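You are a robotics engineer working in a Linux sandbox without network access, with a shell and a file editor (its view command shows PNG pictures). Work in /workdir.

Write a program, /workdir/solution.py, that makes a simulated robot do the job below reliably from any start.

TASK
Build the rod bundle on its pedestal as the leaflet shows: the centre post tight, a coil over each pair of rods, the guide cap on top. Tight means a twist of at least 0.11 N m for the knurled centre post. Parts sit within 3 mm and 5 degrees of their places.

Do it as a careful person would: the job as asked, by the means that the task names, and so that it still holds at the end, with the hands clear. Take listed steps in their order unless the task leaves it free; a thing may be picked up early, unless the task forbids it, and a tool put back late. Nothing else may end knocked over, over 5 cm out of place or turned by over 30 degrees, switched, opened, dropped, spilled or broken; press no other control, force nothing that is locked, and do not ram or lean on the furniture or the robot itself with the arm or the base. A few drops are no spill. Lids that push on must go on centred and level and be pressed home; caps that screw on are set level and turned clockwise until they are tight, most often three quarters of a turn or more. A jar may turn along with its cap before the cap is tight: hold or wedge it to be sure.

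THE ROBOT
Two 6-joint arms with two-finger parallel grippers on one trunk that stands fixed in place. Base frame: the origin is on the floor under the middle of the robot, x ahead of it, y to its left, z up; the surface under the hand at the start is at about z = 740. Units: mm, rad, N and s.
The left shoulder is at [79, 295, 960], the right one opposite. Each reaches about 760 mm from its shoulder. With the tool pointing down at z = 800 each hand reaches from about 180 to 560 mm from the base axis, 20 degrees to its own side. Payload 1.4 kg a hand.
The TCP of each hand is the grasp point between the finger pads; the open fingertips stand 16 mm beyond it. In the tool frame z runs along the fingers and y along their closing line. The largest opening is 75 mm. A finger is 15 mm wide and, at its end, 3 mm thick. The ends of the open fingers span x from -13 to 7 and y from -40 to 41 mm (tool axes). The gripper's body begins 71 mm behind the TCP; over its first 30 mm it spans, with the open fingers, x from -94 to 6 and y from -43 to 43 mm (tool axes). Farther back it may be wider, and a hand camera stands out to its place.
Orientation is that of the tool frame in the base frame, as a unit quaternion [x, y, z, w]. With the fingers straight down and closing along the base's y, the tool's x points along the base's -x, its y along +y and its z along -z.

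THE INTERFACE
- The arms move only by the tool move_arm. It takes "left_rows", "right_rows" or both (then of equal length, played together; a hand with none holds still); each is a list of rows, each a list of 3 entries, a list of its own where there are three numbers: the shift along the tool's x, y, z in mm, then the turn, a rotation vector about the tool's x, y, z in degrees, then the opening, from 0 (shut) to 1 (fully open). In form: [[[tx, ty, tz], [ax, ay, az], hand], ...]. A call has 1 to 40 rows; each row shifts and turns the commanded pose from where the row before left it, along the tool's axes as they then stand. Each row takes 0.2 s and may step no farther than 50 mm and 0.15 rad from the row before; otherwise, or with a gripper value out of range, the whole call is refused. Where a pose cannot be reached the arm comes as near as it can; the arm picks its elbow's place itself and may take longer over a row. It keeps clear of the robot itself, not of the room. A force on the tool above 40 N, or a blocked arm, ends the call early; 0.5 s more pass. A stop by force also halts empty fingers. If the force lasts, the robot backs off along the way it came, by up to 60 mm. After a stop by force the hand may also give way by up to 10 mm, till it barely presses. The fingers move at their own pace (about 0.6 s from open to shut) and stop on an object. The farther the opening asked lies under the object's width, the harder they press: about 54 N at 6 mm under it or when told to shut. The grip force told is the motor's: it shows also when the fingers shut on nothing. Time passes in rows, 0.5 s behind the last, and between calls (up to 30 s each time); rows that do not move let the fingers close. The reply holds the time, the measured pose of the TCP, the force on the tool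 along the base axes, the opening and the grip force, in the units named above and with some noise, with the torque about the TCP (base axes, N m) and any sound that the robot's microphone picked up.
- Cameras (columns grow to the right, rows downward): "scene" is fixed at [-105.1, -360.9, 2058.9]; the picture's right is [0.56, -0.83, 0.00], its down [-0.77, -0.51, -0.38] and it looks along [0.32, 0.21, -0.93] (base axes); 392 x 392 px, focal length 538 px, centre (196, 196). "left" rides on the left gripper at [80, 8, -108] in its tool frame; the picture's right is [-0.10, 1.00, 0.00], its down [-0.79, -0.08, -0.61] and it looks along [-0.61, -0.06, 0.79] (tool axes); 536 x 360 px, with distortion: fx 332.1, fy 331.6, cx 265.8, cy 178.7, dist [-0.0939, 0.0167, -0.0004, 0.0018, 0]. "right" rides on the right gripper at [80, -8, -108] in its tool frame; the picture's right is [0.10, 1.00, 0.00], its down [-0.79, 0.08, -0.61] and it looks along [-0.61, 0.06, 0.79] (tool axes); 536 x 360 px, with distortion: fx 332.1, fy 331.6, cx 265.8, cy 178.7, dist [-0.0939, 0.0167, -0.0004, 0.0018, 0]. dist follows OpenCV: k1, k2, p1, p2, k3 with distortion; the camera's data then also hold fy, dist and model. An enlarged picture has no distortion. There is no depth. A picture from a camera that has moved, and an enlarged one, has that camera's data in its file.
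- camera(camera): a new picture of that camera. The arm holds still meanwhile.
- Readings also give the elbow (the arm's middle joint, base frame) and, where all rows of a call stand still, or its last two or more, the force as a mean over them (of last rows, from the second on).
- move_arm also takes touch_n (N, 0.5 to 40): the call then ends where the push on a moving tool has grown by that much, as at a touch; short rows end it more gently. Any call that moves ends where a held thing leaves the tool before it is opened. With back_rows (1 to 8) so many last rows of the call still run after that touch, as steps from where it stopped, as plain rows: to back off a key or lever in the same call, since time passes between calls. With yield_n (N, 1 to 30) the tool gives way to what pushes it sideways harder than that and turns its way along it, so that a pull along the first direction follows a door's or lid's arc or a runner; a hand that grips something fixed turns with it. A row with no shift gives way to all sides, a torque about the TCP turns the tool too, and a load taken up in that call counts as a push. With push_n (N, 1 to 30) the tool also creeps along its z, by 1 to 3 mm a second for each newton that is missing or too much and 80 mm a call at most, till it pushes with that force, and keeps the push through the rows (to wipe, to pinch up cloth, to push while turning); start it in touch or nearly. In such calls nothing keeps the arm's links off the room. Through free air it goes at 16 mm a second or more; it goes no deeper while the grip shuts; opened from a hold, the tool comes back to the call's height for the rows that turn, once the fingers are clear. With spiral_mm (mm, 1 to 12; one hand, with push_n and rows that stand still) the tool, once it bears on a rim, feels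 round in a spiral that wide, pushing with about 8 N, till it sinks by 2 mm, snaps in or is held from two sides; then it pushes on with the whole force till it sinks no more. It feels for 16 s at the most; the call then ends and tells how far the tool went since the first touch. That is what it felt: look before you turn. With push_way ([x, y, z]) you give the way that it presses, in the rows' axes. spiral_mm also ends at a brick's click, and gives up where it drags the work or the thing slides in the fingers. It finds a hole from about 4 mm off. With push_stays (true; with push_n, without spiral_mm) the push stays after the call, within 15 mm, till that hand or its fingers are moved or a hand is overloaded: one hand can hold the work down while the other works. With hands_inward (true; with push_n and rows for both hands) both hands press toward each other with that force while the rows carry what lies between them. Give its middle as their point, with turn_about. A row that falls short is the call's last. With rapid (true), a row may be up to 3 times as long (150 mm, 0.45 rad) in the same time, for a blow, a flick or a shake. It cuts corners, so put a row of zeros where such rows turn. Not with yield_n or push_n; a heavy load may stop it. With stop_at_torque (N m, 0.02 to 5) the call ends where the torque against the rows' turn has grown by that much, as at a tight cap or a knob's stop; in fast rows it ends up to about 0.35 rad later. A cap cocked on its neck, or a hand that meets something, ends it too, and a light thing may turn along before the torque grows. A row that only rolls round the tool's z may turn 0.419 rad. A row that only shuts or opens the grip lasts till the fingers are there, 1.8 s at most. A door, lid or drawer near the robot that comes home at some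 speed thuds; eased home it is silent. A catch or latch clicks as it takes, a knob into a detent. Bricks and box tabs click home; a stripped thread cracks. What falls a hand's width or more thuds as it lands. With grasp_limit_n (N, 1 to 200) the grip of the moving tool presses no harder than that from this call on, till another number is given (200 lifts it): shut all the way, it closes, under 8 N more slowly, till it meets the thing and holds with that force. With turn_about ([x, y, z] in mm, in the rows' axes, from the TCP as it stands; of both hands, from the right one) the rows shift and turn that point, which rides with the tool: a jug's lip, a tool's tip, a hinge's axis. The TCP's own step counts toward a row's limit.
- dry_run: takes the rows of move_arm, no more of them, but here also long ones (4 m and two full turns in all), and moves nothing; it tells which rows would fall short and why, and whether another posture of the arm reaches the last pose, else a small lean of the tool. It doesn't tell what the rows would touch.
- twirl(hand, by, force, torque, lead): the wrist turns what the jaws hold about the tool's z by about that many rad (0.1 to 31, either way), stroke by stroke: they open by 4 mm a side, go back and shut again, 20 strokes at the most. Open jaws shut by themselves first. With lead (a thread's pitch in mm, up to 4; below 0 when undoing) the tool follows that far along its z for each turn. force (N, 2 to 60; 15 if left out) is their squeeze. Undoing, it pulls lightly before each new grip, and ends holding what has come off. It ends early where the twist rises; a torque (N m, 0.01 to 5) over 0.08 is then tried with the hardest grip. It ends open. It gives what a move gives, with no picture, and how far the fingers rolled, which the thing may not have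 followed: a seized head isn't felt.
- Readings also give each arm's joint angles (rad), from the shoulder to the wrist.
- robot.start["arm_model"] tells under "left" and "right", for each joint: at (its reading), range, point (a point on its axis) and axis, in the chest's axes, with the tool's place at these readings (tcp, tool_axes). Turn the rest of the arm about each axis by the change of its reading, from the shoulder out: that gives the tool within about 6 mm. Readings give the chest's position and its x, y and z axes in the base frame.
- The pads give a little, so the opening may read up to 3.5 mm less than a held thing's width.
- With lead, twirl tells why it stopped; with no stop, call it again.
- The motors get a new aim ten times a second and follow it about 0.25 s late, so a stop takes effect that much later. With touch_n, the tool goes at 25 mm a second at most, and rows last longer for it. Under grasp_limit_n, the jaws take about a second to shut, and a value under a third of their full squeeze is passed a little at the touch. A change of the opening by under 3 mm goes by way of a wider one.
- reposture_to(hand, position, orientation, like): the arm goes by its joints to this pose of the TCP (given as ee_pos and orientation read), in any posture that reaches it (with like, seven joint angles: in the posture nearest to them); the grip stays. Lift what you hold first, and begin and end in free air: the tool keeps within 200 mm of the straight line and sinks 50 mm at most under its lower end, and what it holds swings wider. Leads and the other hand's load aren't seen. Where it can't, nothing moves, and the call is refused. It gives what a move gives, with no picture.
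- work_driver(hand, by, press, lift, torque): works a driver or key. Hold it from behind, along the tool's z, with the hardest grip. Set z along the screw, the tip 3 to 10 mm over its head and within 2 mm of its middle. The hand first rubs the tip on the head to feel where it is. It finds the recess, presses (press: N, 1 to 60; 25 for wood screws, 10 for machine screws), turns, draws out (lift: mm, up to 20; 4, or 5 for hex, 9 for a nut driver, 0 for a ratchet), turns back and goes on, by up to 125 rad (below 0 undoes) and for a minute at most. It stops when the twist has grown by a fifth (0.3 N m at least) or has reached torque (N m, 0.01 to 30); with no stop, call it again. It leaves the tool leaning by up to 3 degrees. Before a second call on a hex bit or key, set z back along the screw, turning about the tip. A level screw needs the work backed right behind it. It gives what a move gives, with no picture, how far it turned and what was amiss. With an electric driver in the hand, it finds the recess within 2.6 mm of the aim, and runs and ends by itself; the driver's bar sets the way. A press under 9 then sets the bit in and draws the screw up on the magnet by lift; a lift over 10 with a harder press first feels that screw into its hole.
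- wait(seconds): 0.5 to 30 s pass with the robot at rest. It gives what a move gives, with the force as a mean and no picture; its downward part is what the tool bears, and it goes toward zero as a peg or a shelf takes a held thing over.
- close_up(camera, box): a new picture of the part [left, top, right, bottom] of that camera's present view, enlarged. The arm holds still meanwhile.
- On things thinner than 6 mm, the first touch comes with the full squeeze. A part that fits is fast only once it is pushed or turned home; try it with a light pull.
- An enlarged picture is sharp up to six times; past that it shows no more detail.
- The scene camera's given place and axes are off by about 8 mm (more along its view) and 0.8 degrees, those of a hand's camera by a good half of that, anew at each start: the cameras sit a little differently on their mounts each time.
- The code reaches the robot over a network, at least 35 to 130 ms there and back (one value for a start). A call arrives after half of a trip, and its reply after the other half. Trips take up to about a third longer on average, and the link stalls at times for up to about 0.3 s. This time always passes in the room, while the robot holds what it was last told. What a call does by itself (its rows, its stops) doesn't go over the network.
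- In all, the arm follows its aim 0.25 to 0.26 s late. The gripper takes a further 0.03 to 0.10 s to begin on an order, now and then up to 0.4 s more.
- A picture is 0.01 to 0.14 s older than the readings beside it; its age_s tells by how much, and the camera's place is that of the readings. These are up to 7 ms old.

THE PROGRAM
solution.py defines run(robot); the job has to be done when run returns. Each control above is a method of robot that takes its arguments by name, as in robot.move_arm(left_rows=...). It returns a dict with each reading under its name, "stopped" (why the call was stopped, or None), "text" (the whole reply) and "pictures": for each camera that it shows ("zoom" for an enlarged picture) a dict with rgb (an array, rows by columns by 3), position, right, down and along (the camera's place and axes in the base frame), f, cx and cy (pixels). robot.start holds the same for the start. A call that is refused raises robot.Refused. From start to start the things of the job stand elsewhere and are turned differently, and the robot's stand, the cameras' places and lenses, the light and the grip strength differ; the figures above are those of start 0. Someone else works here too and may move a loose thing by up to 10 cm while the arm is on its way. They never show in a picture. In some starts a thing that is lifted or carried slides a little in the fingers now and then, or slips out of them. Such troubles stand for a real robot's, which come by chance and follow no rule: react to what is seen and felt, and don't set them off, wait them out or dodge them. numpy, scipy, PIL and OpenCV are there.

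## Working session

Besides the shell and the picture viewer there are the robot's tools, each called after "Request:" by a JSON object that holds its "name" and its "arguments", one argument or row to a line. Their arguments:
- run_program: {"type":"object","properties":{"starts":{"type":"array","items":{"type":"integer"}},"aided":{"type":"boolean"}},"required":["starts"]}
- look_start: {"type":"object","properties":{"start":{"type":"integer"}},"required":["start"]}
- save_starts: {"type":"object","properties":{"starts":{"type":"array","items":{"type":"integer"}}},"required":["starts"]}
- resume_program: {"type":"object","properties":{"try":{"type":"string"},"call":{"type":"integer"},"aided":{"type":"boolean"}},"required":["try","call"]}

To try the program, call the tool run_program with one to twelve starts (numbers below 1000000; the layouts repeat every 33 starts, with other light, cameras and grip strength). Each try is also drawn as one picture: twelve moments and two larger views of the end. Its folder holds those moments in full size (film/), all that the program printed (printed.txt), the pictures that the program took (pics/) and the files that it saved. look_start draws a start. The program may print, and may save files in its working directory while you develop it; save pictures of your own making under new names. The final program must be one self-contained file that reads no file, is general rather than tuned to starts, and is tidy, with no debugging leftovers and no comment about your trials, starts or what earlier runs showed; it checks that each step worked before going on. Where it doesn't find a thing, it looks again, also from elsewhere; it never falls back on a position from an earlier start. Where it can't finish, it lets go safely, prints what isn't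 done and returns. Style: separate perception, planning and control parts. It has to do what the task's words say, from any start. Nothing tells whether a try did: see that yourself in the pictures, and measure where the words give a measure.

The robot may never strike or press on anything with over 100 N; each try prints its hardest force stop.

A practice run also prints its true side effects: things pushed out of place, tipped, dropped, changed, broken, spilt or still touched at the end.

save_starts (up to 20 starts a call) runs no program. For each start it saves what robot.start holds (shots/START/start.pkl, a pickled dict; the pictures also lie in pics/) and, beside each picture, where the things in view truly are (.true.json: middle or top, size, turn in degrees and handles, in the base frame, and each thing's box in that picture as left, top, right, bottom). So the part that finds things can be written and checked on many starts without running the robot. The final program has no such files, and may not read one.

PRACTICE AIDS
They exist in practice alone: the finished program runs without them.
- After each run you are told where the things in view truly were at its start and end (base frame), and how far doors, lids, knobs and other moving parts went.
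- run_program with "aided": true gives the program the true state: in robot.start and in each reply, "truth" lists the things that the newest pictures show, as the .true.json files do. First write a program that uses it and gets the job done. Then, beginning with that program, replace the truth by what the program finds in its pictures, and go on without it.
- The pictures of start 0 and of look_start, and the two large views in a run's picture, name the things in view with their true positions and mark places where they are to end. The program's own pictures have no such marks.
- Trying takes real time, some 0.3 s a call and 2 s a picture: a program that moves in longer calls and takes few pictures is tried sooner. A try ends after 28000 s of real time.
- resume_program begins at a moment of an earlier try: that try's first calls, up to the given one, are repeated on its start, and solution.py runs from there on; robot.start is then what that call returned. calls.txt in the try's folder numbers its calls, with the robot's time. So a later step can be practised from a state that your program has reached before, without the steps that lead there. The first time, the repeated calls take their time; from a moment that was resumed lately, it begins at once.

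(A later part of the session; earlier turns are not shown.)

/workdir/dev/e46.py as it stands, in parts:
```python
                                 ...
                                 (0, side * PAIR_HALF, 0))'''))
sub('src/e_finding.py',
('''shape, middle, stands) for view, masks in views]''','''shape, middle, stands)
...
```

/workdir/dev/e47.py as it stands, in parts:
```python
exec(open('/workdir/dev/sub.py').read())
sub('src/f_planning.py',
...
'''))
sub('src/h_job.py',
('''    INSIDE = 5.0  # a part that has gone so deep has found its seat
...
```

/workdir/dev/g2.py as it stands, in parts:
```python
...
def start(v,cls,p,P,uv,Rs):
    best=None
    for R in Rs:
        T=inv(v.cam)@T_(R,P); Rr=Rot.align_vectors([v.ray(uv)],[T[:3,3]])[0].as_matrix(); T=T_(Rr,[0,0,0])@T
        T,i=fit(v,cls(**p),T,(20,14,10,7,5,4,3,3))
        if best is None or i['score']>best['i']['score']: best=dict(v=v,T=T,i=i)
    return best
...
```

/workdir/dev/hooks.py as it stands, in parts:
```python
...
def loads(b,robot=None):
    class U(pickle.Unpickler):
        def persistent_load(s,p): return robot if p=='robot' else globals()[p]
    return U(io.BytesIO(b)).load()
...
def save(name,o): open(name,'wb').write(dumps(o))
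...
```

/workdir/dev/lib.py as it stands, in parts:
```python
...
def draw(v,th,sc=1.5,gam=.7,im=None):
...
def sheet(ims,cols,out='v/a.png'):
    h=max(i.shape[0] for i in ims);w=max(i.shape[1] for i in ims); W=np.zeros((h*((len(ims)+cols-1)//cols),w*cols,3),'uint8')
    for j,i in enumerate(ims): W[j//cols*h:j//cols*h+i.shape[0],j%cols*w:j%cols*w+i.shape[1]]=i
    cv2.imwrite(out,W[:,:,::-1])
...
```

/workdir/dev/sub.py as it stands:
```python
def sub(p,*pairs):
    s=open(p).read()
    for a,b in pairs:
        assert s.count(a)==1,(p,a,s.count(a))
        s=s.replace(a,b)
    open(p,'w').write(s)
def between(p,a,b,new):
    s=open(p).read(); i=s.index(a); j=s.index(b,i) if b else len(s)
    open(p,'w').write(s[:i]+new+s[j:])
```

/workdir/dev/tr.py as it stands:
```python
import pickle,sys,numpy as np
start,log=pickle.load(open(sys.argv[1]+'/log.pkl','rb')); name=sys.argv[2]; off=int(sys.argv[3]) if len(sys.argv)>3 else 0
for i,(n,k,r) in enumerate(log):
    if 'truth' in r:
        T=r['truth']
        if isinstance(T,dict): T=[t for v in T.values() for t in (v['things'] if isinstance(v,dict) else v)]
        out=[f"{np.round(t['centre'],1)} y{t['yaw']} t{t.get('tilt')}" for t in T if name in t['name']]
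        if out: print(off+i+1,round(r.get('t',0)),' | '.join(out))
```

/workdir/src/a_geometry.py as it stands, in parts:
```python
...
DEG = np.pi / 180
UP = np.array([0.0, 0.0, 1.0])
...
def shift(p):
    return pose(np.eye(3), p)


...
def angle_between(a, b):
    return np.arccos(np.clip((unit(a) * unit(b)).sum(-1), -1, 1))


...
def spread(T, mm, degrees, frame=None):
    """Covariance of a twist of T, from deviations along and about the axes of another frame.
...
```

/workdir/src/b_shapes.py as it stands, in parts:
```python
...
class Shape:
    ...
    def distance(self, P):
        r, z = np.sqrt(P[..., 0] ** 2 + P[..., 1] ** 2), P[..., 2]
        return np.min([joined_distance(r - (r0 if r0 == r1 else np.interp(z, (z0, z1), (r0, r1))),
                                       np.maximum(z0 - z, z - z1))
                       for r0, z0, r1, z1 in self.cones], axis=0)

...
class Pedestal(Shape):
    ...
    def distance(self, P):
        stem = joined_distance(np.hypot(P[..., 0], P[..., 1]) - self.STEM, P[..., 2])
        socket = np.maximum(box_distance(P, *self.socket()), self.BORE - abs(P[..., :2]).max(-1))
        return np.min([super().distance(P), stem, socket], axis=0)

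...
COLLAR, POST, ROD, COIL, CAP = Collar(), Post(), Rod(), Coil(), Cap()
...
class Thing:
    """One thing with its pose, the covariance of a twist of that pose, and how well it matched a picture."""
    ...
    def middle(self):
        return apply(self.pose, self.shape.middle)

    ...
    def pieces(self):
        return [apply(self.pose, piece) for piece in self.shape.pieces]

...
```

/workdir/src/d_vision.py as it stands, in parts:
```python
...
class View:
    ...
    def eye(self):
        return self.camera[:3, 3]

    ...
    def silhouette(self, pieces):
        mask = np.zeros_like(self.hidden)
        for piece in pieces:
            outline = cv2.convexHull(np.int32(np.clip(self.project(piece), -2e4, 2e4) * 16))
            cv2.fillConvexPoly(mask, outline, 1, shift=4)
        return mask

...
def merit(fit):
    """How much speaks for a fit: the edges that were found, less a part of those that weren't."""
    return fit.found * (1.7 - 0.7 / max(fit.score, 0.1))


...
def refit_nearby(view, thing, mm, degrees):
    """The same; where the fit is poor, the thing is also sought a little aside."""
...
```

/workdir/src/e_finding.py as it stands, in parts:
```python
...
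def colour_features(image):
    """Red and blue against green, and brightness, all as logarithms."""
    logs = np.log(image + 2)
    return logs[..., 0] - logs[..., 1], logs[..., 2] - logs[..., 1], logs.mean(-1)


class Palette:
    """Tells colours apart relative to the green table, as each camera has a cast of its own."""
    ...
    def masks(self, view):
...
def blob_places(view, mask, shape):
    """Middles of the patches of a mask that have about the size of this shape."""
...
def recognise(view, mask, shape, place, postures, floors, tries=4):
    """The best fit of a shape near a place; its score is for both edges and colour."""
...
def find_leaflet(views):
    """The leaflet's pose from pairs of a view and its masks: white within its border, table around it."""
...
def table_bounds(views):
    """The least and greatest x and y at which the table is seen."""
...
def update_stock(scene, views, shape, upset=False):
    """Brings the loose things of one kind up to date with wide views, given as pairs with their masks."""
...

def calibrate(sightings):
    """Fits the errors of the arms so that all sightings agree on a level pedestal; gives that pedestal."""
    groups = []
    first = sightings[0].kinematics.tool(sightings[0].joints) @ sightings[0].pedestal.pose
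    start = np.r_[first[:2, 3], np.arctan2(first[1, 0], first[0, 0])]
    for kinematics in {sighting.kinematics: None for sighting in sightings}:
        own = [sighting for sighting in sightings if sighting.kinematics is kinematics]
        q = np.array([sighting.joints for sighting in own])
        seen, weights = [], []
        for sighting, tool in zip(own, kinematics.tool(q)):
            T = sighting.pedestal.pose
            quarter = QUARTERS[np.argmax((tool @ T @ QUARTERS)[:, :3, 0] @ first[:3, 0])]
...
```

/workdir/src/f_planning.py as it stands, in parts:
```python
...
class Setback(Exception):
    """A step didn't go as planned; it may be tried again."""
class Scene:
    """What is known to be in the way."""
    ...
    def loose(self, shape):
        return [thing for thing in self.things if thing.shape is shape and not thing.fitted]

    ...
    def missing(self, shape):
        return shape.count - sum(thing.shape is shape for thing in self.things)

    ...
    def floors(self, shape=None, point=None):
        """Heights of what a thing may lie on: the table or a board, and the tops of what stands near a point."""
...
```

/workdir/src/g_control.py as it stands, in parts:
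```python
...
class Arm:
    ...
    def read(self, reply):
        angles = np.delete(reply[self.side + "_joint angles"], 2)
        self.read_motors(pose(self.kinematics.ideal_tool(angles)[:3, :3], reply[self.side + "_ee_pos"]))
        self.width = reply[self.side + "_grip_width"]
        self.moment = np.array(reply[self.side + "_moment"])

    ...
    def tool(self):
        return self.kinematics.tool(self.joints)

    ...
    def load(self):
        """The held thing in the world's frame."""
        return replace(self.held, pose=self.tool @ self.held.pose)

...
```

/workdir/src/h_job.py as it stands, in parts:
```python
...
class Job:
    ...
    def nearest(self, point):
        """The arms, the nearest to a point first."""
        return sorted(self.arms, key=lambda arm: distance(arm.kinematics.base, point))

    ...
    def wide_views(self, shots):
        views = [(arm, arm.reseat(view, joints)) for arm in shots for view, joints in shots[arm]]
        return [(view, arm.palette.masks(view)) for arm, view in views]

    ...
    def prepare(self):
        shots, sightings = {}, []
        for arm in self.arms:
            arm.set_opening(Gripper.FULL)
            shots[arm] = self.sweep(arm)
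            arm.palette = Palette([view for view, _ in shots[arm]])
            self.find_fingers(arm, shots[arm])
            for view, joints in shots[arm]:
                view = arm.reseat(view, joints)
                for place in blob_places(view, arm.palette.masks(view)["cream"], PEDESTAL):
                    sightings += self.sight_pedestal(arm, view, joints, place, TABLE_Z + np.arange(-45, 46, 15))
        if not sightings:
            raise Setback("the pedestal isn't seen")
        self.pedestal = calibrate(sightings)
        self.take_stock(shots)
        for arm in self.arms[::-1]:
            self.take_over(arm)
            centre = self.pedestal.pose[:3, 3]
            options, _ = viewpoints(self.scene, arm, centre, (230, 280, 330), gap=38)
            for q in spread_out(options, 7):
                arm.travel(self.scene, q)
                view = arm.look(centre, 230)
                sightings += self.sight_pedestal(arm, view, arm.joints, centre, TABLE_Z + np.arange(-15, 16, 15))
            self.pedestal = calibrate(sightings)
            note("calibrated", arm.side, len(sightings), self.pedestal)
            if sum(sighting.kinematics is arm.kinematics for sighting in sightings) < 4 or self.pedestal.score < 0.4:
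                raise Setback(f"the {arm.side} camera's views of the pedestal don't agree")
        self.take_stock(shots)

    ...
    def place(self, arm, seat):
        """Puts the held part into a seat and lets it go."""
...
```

View /workdir/v/a.png

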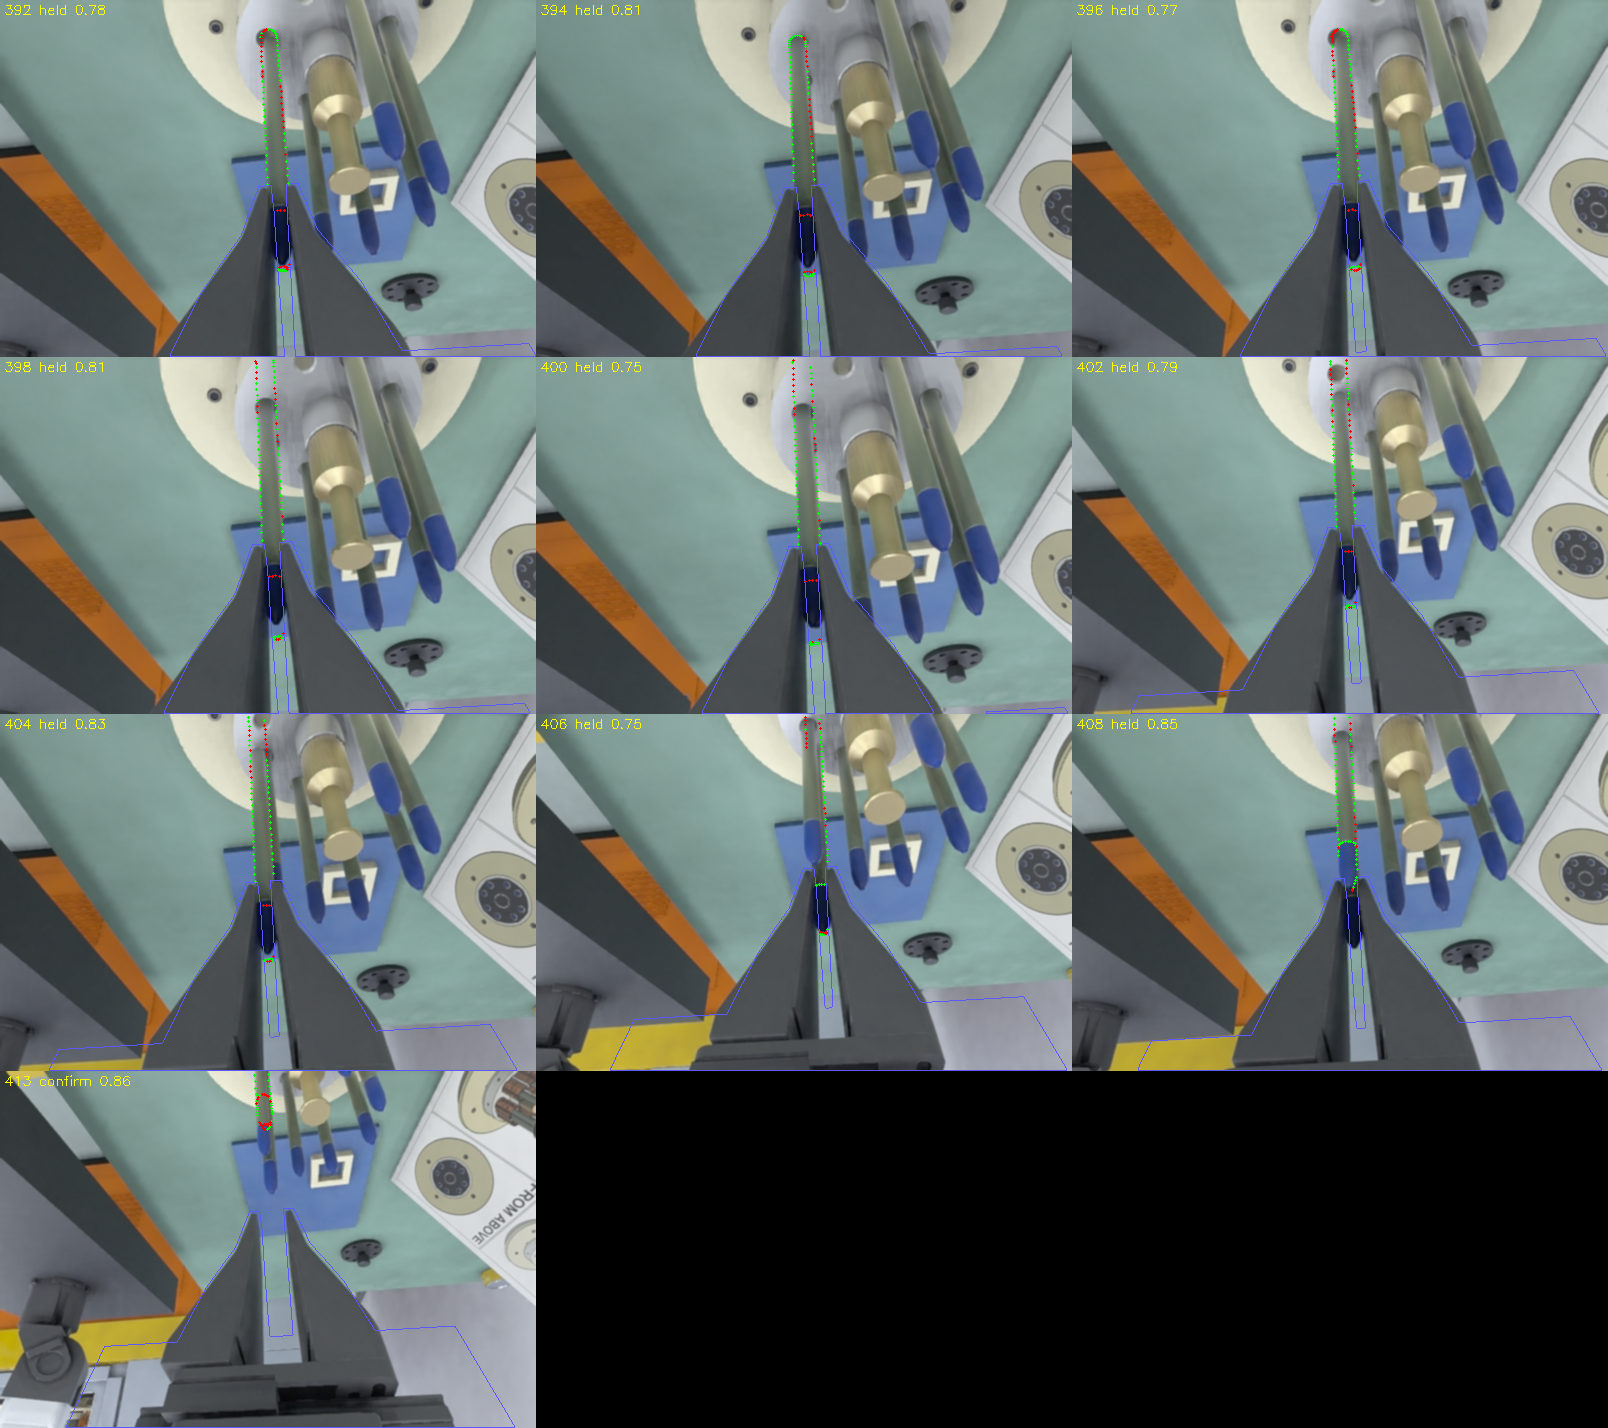

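```bash
cd /workdir && ls runs/041_start127 runs/041_start127/pics | head -60; cat dev/q29.py; ls dev | tr '\n' ' '; cat dev/world.py | head -30
```

```text
runs/041_start127:
calls.txt
film
film.png
job_53.pkl
job_77.pkl
log.pkl
notes.pkl
pics
printed.txt
solution.py

runs/041_start127/pics:
000_left.json
000_left.png
000_right.json
000_right.png
000_scene.json
000_scene.png
005_zoom.json
005_zoom.png
007_zoom.json
007_zoom.png
010_zoom.json
010_zoom.png
012_zoom.json
012_zoom.png
014_zoom.json
014_zoom.png
019_zoom.json
019_zoom.png
022_zoom.json
022_zoom.png
024_zoom.json
024_zoom.png
027_zoom.json
027_zoom.png
029_zoom.json
029_zoom.png
032_zoom.json
032_zoom.png
034_zoom.json
034_zoom.png
037_zoom.json
037_zoom.png
039_zoom.json
039_zoom.png
042_zoom.json
042_zoom.png
044_zoom.json
044_zoom.png
047_zoom.json
047_zoom.png
051_zoom.json
051_zoom.png
053_zoom.json
053_zoom.png
056_zoom.json
056_zoom.png
058_zoom.json
exec(open('/workdir/dev/lib.py').read())
# collect rod carries with truth
out=[]
for run in sys.argv[1:]:
    off=0
    if ':' in run: run,off=run.split(':'); off=int(off)
    N=loads(open(run+'/notes.pkl','rb').read()); start,log=pickle.load(open(run+'/log.pkl','rb'))
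    cps=sorted(glob.glob(run+'/job_*.pkl')) or sorted(glob.glob('runs/033_start63/job_*.pkl'))
    n,job=loads(open(cps[0],'rb').read(),None)
    carry=None
    for tag,n,v,th,ex in N:
        if tag=='above': carry=None
        if tag!='held' or th.shape is not ROD: continue
        tool,prev=ex[0]; r=log[n-1-off][2]; side=log[n-1-off][1]['camera']
        arm=[a for a in job.arms if a.side==side][0]
        rods=[t for t in r['truth'] if t['name']=='blue-tipped rod']
        if not rods: continue
        tcp=tool[:3,3]; t=max((t for t in rods if np.hypot(*(t['centre']-th.middle)[:2])<25),key=lambda t:t['centre'][2]-0.2*np.hypot(*(t['centre']-th.middle)[:2]),default=None)
        if t is None: continue
        if carry is None: carry=[]; out.append((run,carry))
        carry.append(dict(n=n,v=v,blue=arm.palette.masks(v)['blue'],tool=tool,prev=prev,fit=th,true=np.array(t['centre']),tilt=t['tilt']))
save('v/carries.pkl',out); print(len(out),sum(len(c) for _,c in out))
for run,c in out:
    d=[(x['fit'].middle-x['true'])[2] for x in c]
    if np.ptp(d)>2.5: print(run,c[0]['n'],np.round(d[:14],1),[x['tilt'] for x in c[:14]],[round(x['fit'].tilt/DEG) for x in c[:14]])
a1.py a2.py b1.py base.py c1.py c2.py c3.py c4.py cal.pkl cal2.pkl e2.py e3.py e30.py e31.py e32.py e33.py e34.py e35.py e36.py e37.py e38.py e39.py e4.py e40.py e41.py e42.py e43.py e44.py e45.py e46.py e47.py e5.py e6.py fit.py g1.py g2.py g3.py g4.py g5.py h1.py h2.py h3.py h4.py h5.py hooks.py judge.py k0.py k1.py k2.py k3.py k4.py kin.py lib.py m1.py m2.py m3.py m4.py m5.py m6.py m7.py m8.py p1.py p10.py p11.py p2.py p3.py p4.py p5.py p6.py p7.py p8.py p9.py pecks.pkl q1.py q10.py q11.py q12.py q13.py q2.py q20.py q21.py q22.py q23.py q24.py q25.py q26.py q27.py q28.py q29.py q3.py q30.py q31.py q32.py q4.py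 q5.py q6.py q7.py q8.py q9.py r1.py r2.py r3.py s1.py show.py sub.py t1.py t10.py t2.py t3.py t4.py t5.py t6.py t7.py t8.py t9.py tr.py world.py exec(open('/workdir/dev/lib.py').read())
class R: n=0;t=0
ROBOT=R()
def truth_of(n):
    out=[]
    for f in sorted(glob.glob(f'/workdir/shots/{n}/pics/*.true.json')):
        for t in json.load(open(f))['things']:
            if not any(o['name']==t['name'] and o['centre']==t['centre'] for o in out): out.append(t)
    return out
def world(n):
    class Fake: start=pickle.load(open(f'/workdir/shots/{n}/start.pkl','rb'))
    job=Job(Fake); sc=job.scene; T=truth_of(n)
    get=lambda s:[t for t in T if s in t['name']]
    rods=get('tipped rod'); mid=np.mean([r['centre'] for r in rods],0)
    ped=get('pedestal'); P=np.array(ped[0]['centre'][:2]) if ped else np.array(get('rod board')[0]['centre'][:2])+(0,-215)
    job.pedestal=Thing(PEDESTAL,shift((*P,772)),fitted=True)
    sc.things=[job.pedestal,Thing(LEAFLET,shift((P[0]+155,P[1],740)),fitted=True),Thing(RACK,shift((mid[0],mid[1],766))@turn('z',(rods[0]['yaw']+90)*DEG))]
    for name,shape in(('tipped rod',ROD),('collar',COLLAR),('post',POST),('coil',COIL),('cap',CAP)):
        for t in get(name):
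            R_=turn('z',(t['yaw']+(90 if shape is COIL and 0 else 0))*DEG)@turn('y',t['tilt']*DEG)
            sc.things.append(Thing(shape,shift(t['centre'])@R_@shift(-shape.middle)))
    sc.bounds=np.array([(170,-750),(1000,640)])
    return job
```

```bash
cd /workdir && cat > dev/q33.py <<'EOF'
exec(open('/workdir/dev/lib.py').read())
# replays a logged run offline up to the end of prepare
class Replay:
    class Refused(Exception): pass
    def __init__(s,run):
        s.start,s.log=pickle.load(open(run+'/log.pkl','rb')); s.n=0; s.t=0; s.run=run
        s.pics=iter(sorted(glob.glob(run+'/pics/*_zoom.png')))
    def __getattr__(s,name):
        def call(**kw):
            n,k,r=s.log[s.n]; s.n+=1; assert n==name,(n,name,s.n)
            r=dict(r)
            if name=='close_up':
                f=next(s.pics); d=json.load(open(f[:-3]+'json')); d['rgb']=cv2.imread(f)[:,:,::-1]; r['pictures']={'zoom':d}
            return r
        return call
def note(tag,*a):
    if tag in('calibrated','fingers'): print(tag,*[x if not isinstance(x,Thing) else (x.middle,x.score) for x in a])
EOF
cat > dev/q34.py <<'EOF'
exec(open('/workdir/dev/q33.py').read())
robot=Replay(sys.argv[1]); job=Job(robot)
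_cal=calibrate; S=[]
def calibrate(s):
    S.append(list(s))
    for x in s: T=x.kinematics.tool(x.joints)@x.pedestal.pose; print('  ',x.kinematics.sign,T[:3,3],round(np.arctan2(T[1,0],T[0,0])/DEG%90),round(angle_between(T[:3,2],UP)/DEG),round(x.pedestal.score,2),x.pedestal.found)
    return _cal(s)
_ts=job.take_stock
def ts(shots):
    _ts(shots); save('v/shots.pkl',(job.wide_views(shots),job.scene))
    for t in job.scene.things:
        if t.shape is not ROD: print(t.shape.name,t.middle,round(t.score,2),t.found)
job.take_stock=ts
try: job.prepare()
except Setback as e: print(e)
EOF
cat runs/041_start127/pics/005_zoom.json | head -c 600; echo; python dev/q34.py runs/041_start101 2>&1 | tail -42
```

```text
{"position": [303.2, 380.7, 1120.2], "right": [0.8213, 0.5704, 0.0111], "down": [0.3783, -0.5592, 0.7378], "along": [0.427, -0.6017, -0.675], "f": 300.3, "cx": 267.3, "cy": 177.0, "age_s": 0.078}
fingers 0.9791666666666666 [-2.51  2.42  0.76]
fingers 1.0 [-4.26  2.61 -1.13]
   -1.0 [370.32 -60.67 748.35] 90 2 0.96 133
   -1.0 [378.87 -47.43 762.79] 90 2 1.0 219
   1.0 [392.3  -54.76 775.33] 86 1 0.89 153
   1.0 [377.64 -56.46 774.14] 87 3 1.0 170
   1.0 [949.96 126.69 734.1 ] 1 13 0.73 128
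   1.0 [389.12 -63.11 775.84] 86 1 0.97 123
pedestal [397.7  -63.73 756.  ] 0.11 0
leaflet [637.98 -92.19 873.37] 0.0 0
collar [ 250.81 -231.44  777.46] 0.58 167
post [ 464.78 -200.95  774.6 ] 0.97 106
cap [ 515.57 -488.49  762.49] 0.84 208
coil [463.39 295.69 761.  ] 1.0 60
coil [425.44 408.21 761.06] 1.0 60
coil [522.82 198.35 760.99] 0.85 51
coil [274.37 174.3  761.89] 0.99 75
rack [444.05 142.17 757.91] 1.0 83
   -1.0 [398.25 -70.38 766.37] 90 2 0.96 133
   -1.0 [397.53 -63.02 772.87] 89 0 1.0 219
   1.0 [397.75 -63.34 771.68] 89 1 0.89 153
   1.0 [397.36 -62.6  768.56] 90 1 1.0 170
   1.0 [960.11 150.27 742.18] 4 13 0.73 128
   1.0 [397.5  -63.7  772.29] 89 0 0.97 123
   1.0 [391.3  -68.36 768.27] 89 2 0.95 207
   1.0 [394.67 -66.39 774.86] 89 2 0.99 214
   1.0 [389.36 -68.54 758.98] 89 1 0.97 201
   1.0 [393.42 -62.3  779.54] 90 1 1.0 215
   1.0 [393.03 -65.98 765.75] 90 1 1.0 205
   1.0 [391.25 -61.01 766.3 ] 89 0 0.99 215
   1.0 [395.22 -62.71 762.34] 89 0 1.0 199
calibrated right 13 (array([389.26, -72.14, 756.  ]), np.float64(0.15348332192418623))
the right camera's views of the pedestal don't agree
```

```bash
cd /workdir && python dev/q34.py runs/041_start127 2>&1 | grep -v "^  " ; cat > dev/q35.py <<'EOF'
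exec(open('/workdir/dev/lib.py').read())
views,scene=loads(open('v/shots.pkl','rb').read())
ims=[]
print(scene.bounds)
for v,m in views:
    im=draw(v,None,1.0)
    cs,_=cv2.findContours(np.uint8(m['brass']),cv2.RETR_LIST,cv2.CHAIN_APPROX_NONE); cv2.drawContours(im,cs,-1,(255,0,0),1)
    P=blob_places(v,m['brass'],POST); print([p.round() for p in P])
    for p in P:
        f=recognise(v,m['brass'],POST,p,POST.postures,scene.floors(),3)
        if f: print('   ',f.middle,round(f.tilt/DEG),round(f.score,2),f.found,round(merit(f)))
    ims.append(im)
sheet(ims,3)
EOF
python dev/q35.py
```

```text
fingers 1.0 [ 1.03 -1.89 -1.01]
fingers 1.0 [-3.4  -2.84  0.14]
pedestal [391.52 -53.3  756.  ] 1.0 0
leaflet [639.31 -71.72 873.37] 0.0 0
collar [ 267.31 -346.08  773.23] 0.9 270
post [ 819.9  -603.29  755.83] 0.94 33
cap [ 255.04 -134.23  759.62] 0.9 225
coil [497.53 213.52 754.06] 0.75 57
coil [264.83 -41.76 761.39] 0.91 69
coil [604.87 245.16 754.85] 0.91 69
coil [238.71 172.97 760.7 ] 1.0 76
rack [415.96 160.54 756.22] 0.98 81
calibrated right 10 (array([382.2 , -60.34, 756.  ]), np.float64(0.9707693419467786))
calibrated left 17 (array([383.58, -61.92, 756.  ]), np.float64(0.9956238524361828))
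pedestal [383.58 -61.92 756.  ] 1.0 0
leaflet [633.22 -84.33 873.37] 0.0 0
collar [ 257.43 -355.54  773.49] 0.9 269
post [ 798.53 -645.95  766.27] 0.85 46
cap [ 245.44 -138.1   761.26] 0.9 224
coil [496.22 201.38 754.64] 0.74 56
coil [257.44 -46.04 762.03] 0.91 69
coil [605.26 230.81 755.11] 0.92 70
coil [235.99 166.98 760.63] 1.0 76
rack [413.69 150.11 757.78] 0.95 78
[[ 156.31 -698.47]
 [ 963.03  561.42]]
[]
[]
[]
[]
[]
[]
[]
[]
[array([ 160., -287.,  772.])]
    [ 166.78 -284.14  767.35] 56 0.48 54 13
[array([ 395., -387.,  772.]), array([ 414., -407.,  772.]), array([ 789., -626.,  772.])]
    [ 408.23 -397.77  769.69] 55 0.55 64 27
    [ 798.56 -645.89  766.17] 65 0.81 44 37
```

View /workdir/v/a.png

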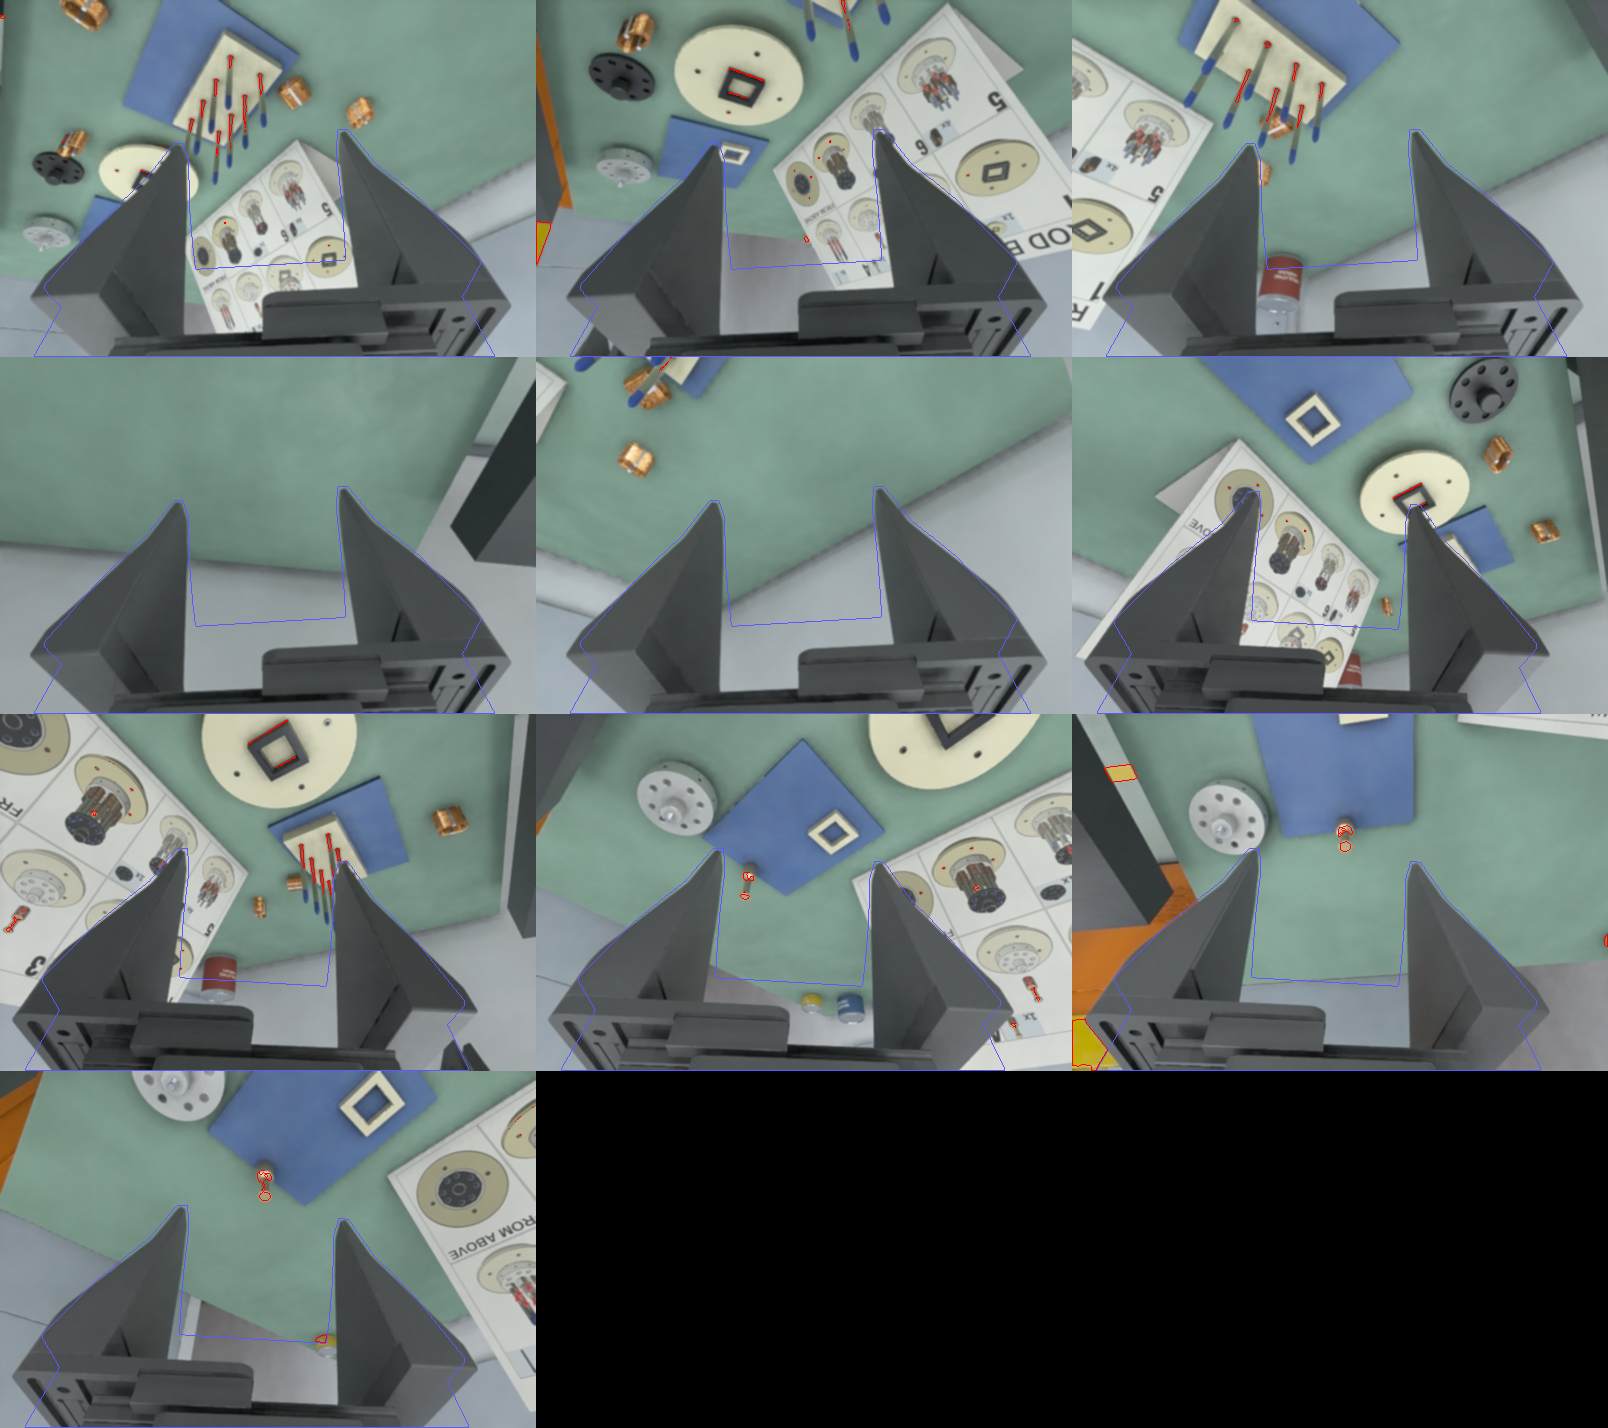

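```bash
cd /workdir && cat > dev/q36.py <<'EOF'
exec(open('/workdir/dev/lib.py').read())
rows=[];ims=[]
for run in sorted(glob.glob('runs/0[34]*_start*')):
    if not os.path.exists(run+'/notes.pkl') or not glob.glob(run+'/job_*.pkl') or int(run[5:8])<33: continue
    try:
        N=loads(open(run+'/notes.pkl','rb').read()); n,job=loads(open(sorted(glob.glob(run+'/job_*.pkl'))[0],'rb').read(),None)
    except Exception as e: continue
    for tag,n,v,th,ex in N:
        if tag=='inspect' and th.shape is POST and th.score>0.7:
            arm=job.nearest(v.eye)[0]; p=arm.palette; m=p.masks(v)
            r,b,l=colour_features(v.image); r=r-p.red; b=b-p.blue
            l=l-(np.percentile(l[m['table']],70) if m['table'].mean()>0.03 else p.light)
            s=cv2.erode(v.silhouette(th.pieces()),np.ones((5,5),np.uint8))>0
            print(run[5:],f'tilt {th.tilt/DEG:.0f} share {m["brass"][s].mean():.2f} red',np.percentile(r[s],[10,50,90]),'blue',np.percentile(b[s],[10,50,90]),'light',np.percentile(l[s],[10,50,90]), f"new {((r>0.17)&(b<-0.04)&(l<-0.25)|m['brass'])[s].mean():.2f}")
            break
views,scene=loads(open('v/shots.pkl','rb').read()); n,job=loads(open('runs/041_start127/job_53.pkl','rb').read(),None); p=job.arms[1].palette
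th=Thing(POST,shift((397,-384,748)))
for v,m in views[-3:]:
    f=refit_nearby(v,replace(th,cov=spread(th.pose,2,1)),2,1)
    r,b,l=colour_features(v.image); r=r-p.red; b=b-p.blue; l=l-np.percentile(l[m['table']],70)
    s=cv2.erode(v.silhouette(f.pieces()),np.ones((3,3),np.uint8))>0
    print(f.score,f.found,f'share {m["brass"][s].mean():.2f} red',np.percentile(r[s],[10,50,90]),'blue',np.percentile(b[s],[10,50,90]),'light',np.percentile(l[s],[10,50,90]), f"new {((r>0.17)&(b<-0.04)&(l<-0.25)|m['brass'])[s].mean():.2f}")
EOF
python dev/q36.py; cat dev/q2[2-8].py | grep -n "update_stock" | head
```

```text
033_start49 tilt 1 share 0.87 red [0.15 0.28 0.35] blue [-0.39 -0.25 -0.21] light [-0.58 -0.36  0.09] new 0.88
033_start54 tilt 56 share 0.99 red [0.28 0.34 0.36] blue [-0.36 -0.25 -0.22] light [-0.11  0.09  0.3 ] new 0.99
033_start63 tilt 0 share 0.98 red [0.19 0.3  0.36] blue [-0.36 -0.24 -0.2 ] light [-0.41 -0.22  0.29] new 0.98
040_start102 tilt 0 share 0.76 red [0.15 0.32 0.37] blue [-0.42 -0.26  0.16] light [-0.61 -0.46  0.4 ] new 0.77
040_start107 tilt 0 share 0.89 red [0.18 0.3  0.35] blue [-0.38 -0.25 -0.17] light [-0.38 -0.19  0.41] new 0.89
040_start111 tilt 0 share 0.94 red [0.19 0.31 0.36] blue [-0.38 -0.27 -0.2 ] light [-0.32 -0.12  0.31] new 0.94
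041_start101 tilt 0 share 0.88 red [0.21 0.35 0.37] blue [-0.37 -0.25 -0.14] light [-0.35 -0.12  0.34] new 0.91
041_start103 tilt 0 share 0.92 red [0.16 0.28 0.34] blue [-0.37 -0.28 -0.21] light [-0.55 -0.33  0.15] new 0.92
041_start107 tilt 0 share 0.90 red [0.18 0.3  0.35] blue [-0.39 -0.26 -0.18] light [-0.39 -0.18  0.41] new 0.90
041_start119 tilt 0 share 0.95 red [0.17 0.25 0.36] blue [-0.4  -0.33 -0.22] light [-0.67 -0.44  0.17] new 0.95
041_start123 tilt 0 share 0.77 red [0.23 0.32 0.37] blue [-0.39 -0.23 -0.04] light [-0.44 -0.18  0.17] new 0.88
0.9642857142857143 108 share 0.31 red [0.17 0.27 0.35] blue [-0.21 -0.11  0.14] light [-0.72 -0.38  0.2 ] new 0.50
0.9327731092436975 111 share 0.44 red [0.21 0.33 0.36] blue [-0.22 -0.15  0.15] light [-0.65 -0.09  0.3 ] new 0.59
0.926605504587156 101 share 0.46 red [0.21 0.3  0.36] blue [-0.24 -0.15  0.1 ] light [-0.71 -0.26  0.28] new 0.61
```

```bash
cd /workdir && cat > /tmp/e3.py <<'EOF'
exec(open('/workdir/dev/sub.py').read())
sub('src/e_finding.py',
('''def calibrate(sightings):
    """Fits the errors of the arms so that all sightings agree on a level pedestal; gives that pedestal."""
    groups = []
''','''def agreeing(sightings):
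    """The largest group of sightings that put the pedestal at about one place.  The leaflet shows it too."""
    places = np.array([(s.kinematics.tool(s.joints) @ s.pedestal.pose)[:3, 3] for s in sightings])
    near = distance(places[:, None], places) < 80
    best = np.argmax(near @ [merit(sighting.pedestal) for sighting in sightings])
    return [sighting for sighting, agrees in zip(sightings, near[best]) if agrees]


def calibrate(sightings):
    """Fits the errors of the arms so that all sightings agree on a level pedestal; gives that pedestal."""
    groups = []
'''))
sub('src/h_job.py',
('''            raise Setback("the pedestal isn't seen")
        self.pedestal''','''            raise Setback("the pedestal isn't seen")
        sightings = agreeing(sightings)
        self.pedestal'''))
EOF
python /tmp/e3.py; cat > dev/q37.py <<'EOF'
exec(open('/workdir/dev/q33.py').read())
def note(*a): pass
class Done(Exception): pass
os.makedirs('v/stock',exist_ok=True)
for run in sys.argv[1:]:
    if not os.path.exists(run+'/log.pkl'): continue
    robot=Replay(run)
    if robot.start.get('t',0)>0: continue
    job=Job(robot)
    def ts(shots):
        T=[]
        for r in [robot.start]+[r for _,_,r in robot.log[:robot.n]]:
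            for t in r.get('truth',[]):
                if not any(o['name']==t['name'] and distance(o['centre'],t['centre'])<5 for o in T): T.append(t)
        views=job.wide_views(shots); save('v/stock/'+os.path.basename(run)+'.pkl',(views,job.pedestal,T)); raise Done
    job.take_stock=ts
    try: job.prepare()
    except Done: print(run,'ok',job.pedestal.middle,job.pedestal.score)
    except Exception as e: print(run,repr(e)[:80])
EOF
ls -d runs/0[234]*_start* | tr '\n' ' '; (python dev/q37.py runs/02*_start* runs/03[0-3]*_start* > /tmp/a.txt 2>&1 & python dev/q37.py runs/03[4-9]*_start* runs/04*_start* > /tmp/b.txt 2>&1; wait); cat /tmp/a.txt /tmp/b.txt
```

```text
runs/020_start29 runs/021_start29 runs/022_start29 runs/023_start29 runs/024_start29 runs/025_start0 runs/026_start18 runs/026_start25 runs/027_start51 runs/027_start58 runs/028_start38 runs/029_start66 runs/030_start71 runs/030_start84 runs/030_start91 runs/031_start71 runs/032_start42 runs/033_start49 runs/033_start54 runs/033_start63 runs/034_start63 runs/035_start63 runs/036_start63 runs/037_start63 runs/038_start63 runs/039_start116 runs/040_start102 runs/040_start107 runs/040_start111 runs/041_start101 runs/041_start103 runs/041_start107 runs/041_start119 runs/041_start123 runs/041_start127 runs/026_start18 ok [440.96  -6.25 756.  ] 1.0
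runs/026_start25 ok [540.09 -66.98 756.  ] 1.0
runs/027_start51 ok [441.89  -6.09 756.  ] 1.0
runs/027_start58 ok [540.14 -60.71 756.  ] 1.0
runs/028_start38 ok [ 480.33 -106.91  756.  ] 1.0
runs/029_start66 ok [382.5  -57.41 756.  ] 1.0
runs/030_start71 ok [ 486.04 -119.03  756.  ] 1.0
runs/030_start84 ok [436.67  -3.88 756.  ] 1.0
runs/030_start91 ok [539.93 -64.   756.  ] 1.0
runs/032_start42 ok [480.18 -18.27 756.  ] 1.0
runs/033_start49 ok [470.35  26.46 756.  ] 1.0
runs/033_start54 ok [476.9  -67.63 756.  ] 1.0
runs/033_start63 ok [ 488.08 -153.36  756.  ] 1.0
runs/040_start102 ok [390.33  37.63 756.  ] 1.0
runs/040_start107 ok [390.93  56.37 756.  ] 1.0
runs/040_start111 ok [436.46  -1.08 756.  ] 1.0
runs/041_start101 ok [395.11 -66.5  756.  ] 0.7792422392237747
runs/041_start103 ok [379.92 -55.58 756.  ] 1.0
runs/041_start107 ok [392.08  56.1  756.  ] 1.0
runs/041_start119 ok [ 496.78 -116.38  756.  ] 0.6949282735099634
runs/041_start123 ok [440.33   3.   756.  ] 1.0
runs/041_start127 ok [391.52 -53.3  756.  ] 1.0
```

```bash
cd /workdir && cat > dev/q38.py <<'EOF'
exec(open('/workdir/dev/lib.py').read())
files=sorted(glob.glob('v/stock/*.pkl'))[int(sys.argv[1])::2]
for f in files:
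    views,ped,T=loads(open(f,'rb').read()); sc=Scene()
    pal=[Palette([v for v,_ in views if (v.eye[1]>0)==s]) for s in (False,True)]
    views=[(v,pal[int(v.eye[1]>0)].masks(v)) for v,_ in views]
    sc.bounds=table_bounds(views); sc.things=[ped,find_leaflet(views)]; line=f[8:-4]+':'; t0=time.time()
    for shape,name in((COLLAR,'rod collar'),(POST,'post'),(CAP,'cap'),(COIL,'coil')):
        update_stock(sc,views,shape); tr=[t for t in T if name in t['name']]
        line+=' '+shape.name+'['
        for t in sc.loose(shape):
            o=min(tr,key=lambda o:distance(o['centre'],t.middle),default=None)
            if o is None: line+='? '; continue
            d=distance(o['centre'],t.middle); dt=abs(t.tilt/DEG-o['tilt']); dt=min(dt,abs(180-t.tilt/DEG-o['tilt'])) if shape is COIL else dt
            line+=(f'FALSE{t.middle.round()}' if d>40 else f'TILT{dt:.0f}/' if dt>20 else '')+f'{t.score:.2f} '
        line=line.rstrip()+(' MISSING'*sc.missing(shape))+']'
    print(line,f'{time.time()-t0:.0f}s',flush=True)
EOF
cat > dev/both.sh <<'EOF'
#!/bin/bash
export OMP_NUM_THREADS=1 OPENBLAS_NUM_THREADS=1
python $1 0 ${@:2} > /tmp/a.txt 2>&1 & python $1 1 ${@:2} > /tmp/b.txt 2>&1; wait; cat /tmp/a.txt /tmp/b.txt | sort
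EOF
chmod +x dev/both.sh; dev/both.sh dev/q38.py
```

```text
026_start18: collar[TILT20/0.62] post[0.98] cap[0.91] coil[1.00 0.88 1.00 TILT83/1.00] 1s
026_start25: collar[0.90] post[FALSE[ 509. -423.  756.]0.74] cap[0.86] coil[1.00 0.99 1.00 1.00] 1s
027_start51: collar[TILT21/0.60] post[0.95] cap[0.89] coil[0.99 0.59 0.87 TILT82/0.99] 1s
027_start58: collar[0.90] post[FALSE[ 517. -419.  756.]0.77] cap[0.90] coil[0.98 0.99 1.00 1.00] 1s
028_start38: collar[0.86] post[0.96] cap[0.79] coil[1.00 1.00 0.98 1.00] 1s
029_start66: collar[0.95] post[0.97] cap[0.84] coil[0.98 0.99 1.00 0.99] 2s
030_start71: collar[0.87] post[0.88] cap[0.80] coil[1.00 1.00 1.00 1.00] 1s
030_start84: collar[0.95] post[0.95] cap[0.89] coil[1.00 0.59 0.88 TILT82/0.97] 1s
030_start91: collar[0.93] post[FALSE[ 514. -418.  756.]0.89] cap[0.89] coil[0.98 1.00 1.00 1.00] 1s
032_start42: collar[0.98] post[TILT67/0.64] cap[0.87] coil[1.00 1.00 0.99 0.99] 1s
033_start49: collar[0.63] post[0.87] cap[0.89] coil[1.00 0.87 1.00 0.93] 1s
033_start54: collar[0.91] post[0.95] cap[0.87] coil[0.97 1.00 1.00 1.00] 1s
033_start63: collar[0.95] post[0.95] cap[0.87] coil[1.00 TILT68/0.87 0.99 0.72] 1s
040_start102: collar[0.93] post[0.95] cap[0.90] coil[1.00 1.00 0.97 1.00] 1s
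040_start107: collar[0.58] post[0.89] cap[0.89] coil[0.86 1.00 0.93 1.00] 1s
040_start111: collar[0.97] post[0.90] cap[0.78] coil[1.00 1.00 0.75 0.89] 1s
041_start101: collar[0.58] post[0.98] cap[0.83] coil[1.00 1.00 0.88 0.99] 1s
041_start103: collar[0.90] post[0.99] cap[0.80] coil[1.00 1.00 0.95 1.00] 1s
041_start107: collar[0.60] post[0.89] cap[0.89] coil[0.84 1.00 1.00 0.97] 1s
041_start119: collar[0.64] post[0.93] cap[0.84] coil[1.00 1.00 TILT86/0.75 1.00] 1s
041_start123: collar[0.58] post[0.95] cap[0.89] coil[1.00 1.00 1.00 0.89] 1s
041_start127: collar[0.90] post[FALSE[ 801. -618.  766.]0.79] cap[0.91] coil[0.76 0.91 TILT88/0.91 1.00] 1s
```

```bash
cd /workdir && sed -n 36,62p runs/041_start119/printed.txt | grep -v "stock: co\|arrived" | cut -c1-150; python dev/tr.py runs/041_start119 "rod collar" | awk '{print $3,$4,$5,$6,$7}' | uniq | head -4; python dev/tr.py runs/030_start91 "post" | awk '{print $3,$4,$5,$6,$7}' | uniq | head -3; grep -n "post" runs/030_start91/printed.txt | head -5 | cut -c1-150
```

```text
[53 82s] stock: post [ 357.1 -220.6  774.2] tilt 0.6 sc 0.93/111
[53 82s] stock: cap [ 590.3 -412.7  766.8] tilt 9.3 sc 0.84/219
[53 82s] stock: rack [512.5 112.2 756.8] tilt 0.0 sc 1.00/80
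[56 91s] inspect: collar [ 338.4 -400.7  773.7] tilt 15.1 sc 0.44/108
[56 91s] inspect: collar [ 338.4 -400.7  773.7] tilt 15.1 sc 0.44/108
[56 91s] inspect: collar [ 338.4 -400.7  773.7] tilt 15.1 sc 0.44/108
[58 94s] inspect1: collar [ 340.4 -395.1  763.5] tilt 161.7 sc 0.42/112
[58 94s] inspect2: collar [ 340.4 -395.1  763.5] tilt 161.7 sc 0.42/112
Setback: the collar isn't where it was
[60 101s] search: 
[62 103s] inspect: collar [ 342.1 -390.   771.8] tilt 0.5 sc 0.86/254
[62 103s] inspect: collar [ 342.1 -390.   771.8] tilt 0.5 sc 0.86/254
[62 103s] inspect: collar [ 342.1 -390.   771.8] tilt 0.5 sc 0.86/254
[62 103s] grasp: right cost 2.4 w 24/48 pitch 10 h 13 collar [ 342.1 -390.   771.8] tilt 0.5 sc 0.86/265
[64 108s] above: collar [ 342.4 -391.1  772.2] tilt 0.5 sc 0.94/272 [-0.  -1.1  0.4  0.3 -0.3 -0.1]
[68 113s] closed: 23.40 [ 0.9  0.4  1.4 -0.4  0.  -0.2]
[70 115s] place: collar [ 486.1 -103.9  806. ] 0 0.85
[ 333. -395. 772.] y-73.0
[ 332. -394. 773.] y-73.0
[ 330. -394. 815.] y-73.0
[ 478. -106. 843.] y-90.0
[ 485. -399. 780.] y-100.0
[ 485. -400. 780.] y-100.0
[ 482. -400. 818.] y-100.0
9:[53 74s] stock: post [ 509.7 -416.7  756.1] tilt 91.2 sc 0.87/108
36:[78 117s] inspect: post [ 508.6 -421.2  759.2] tilt 90.2 sc 0.41/46
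37:[78 117s] inspect: post [ 490.4 -399.5  775.7] tilt 1.3 sc 0.94/103
38:[78 117s] grasp: right cost 2.8 w 22/46 pitch 20 h 17 post [ 490.4 -399.5  775.7] tilt 1.3 sc 0.94/108
39:[80 123s] above: post [ 490.4 -401.9  776.2] tilt 0.7 sc 0.98/108 [-0.3 -1.8  0.4  1.   0.5  0. ]
```

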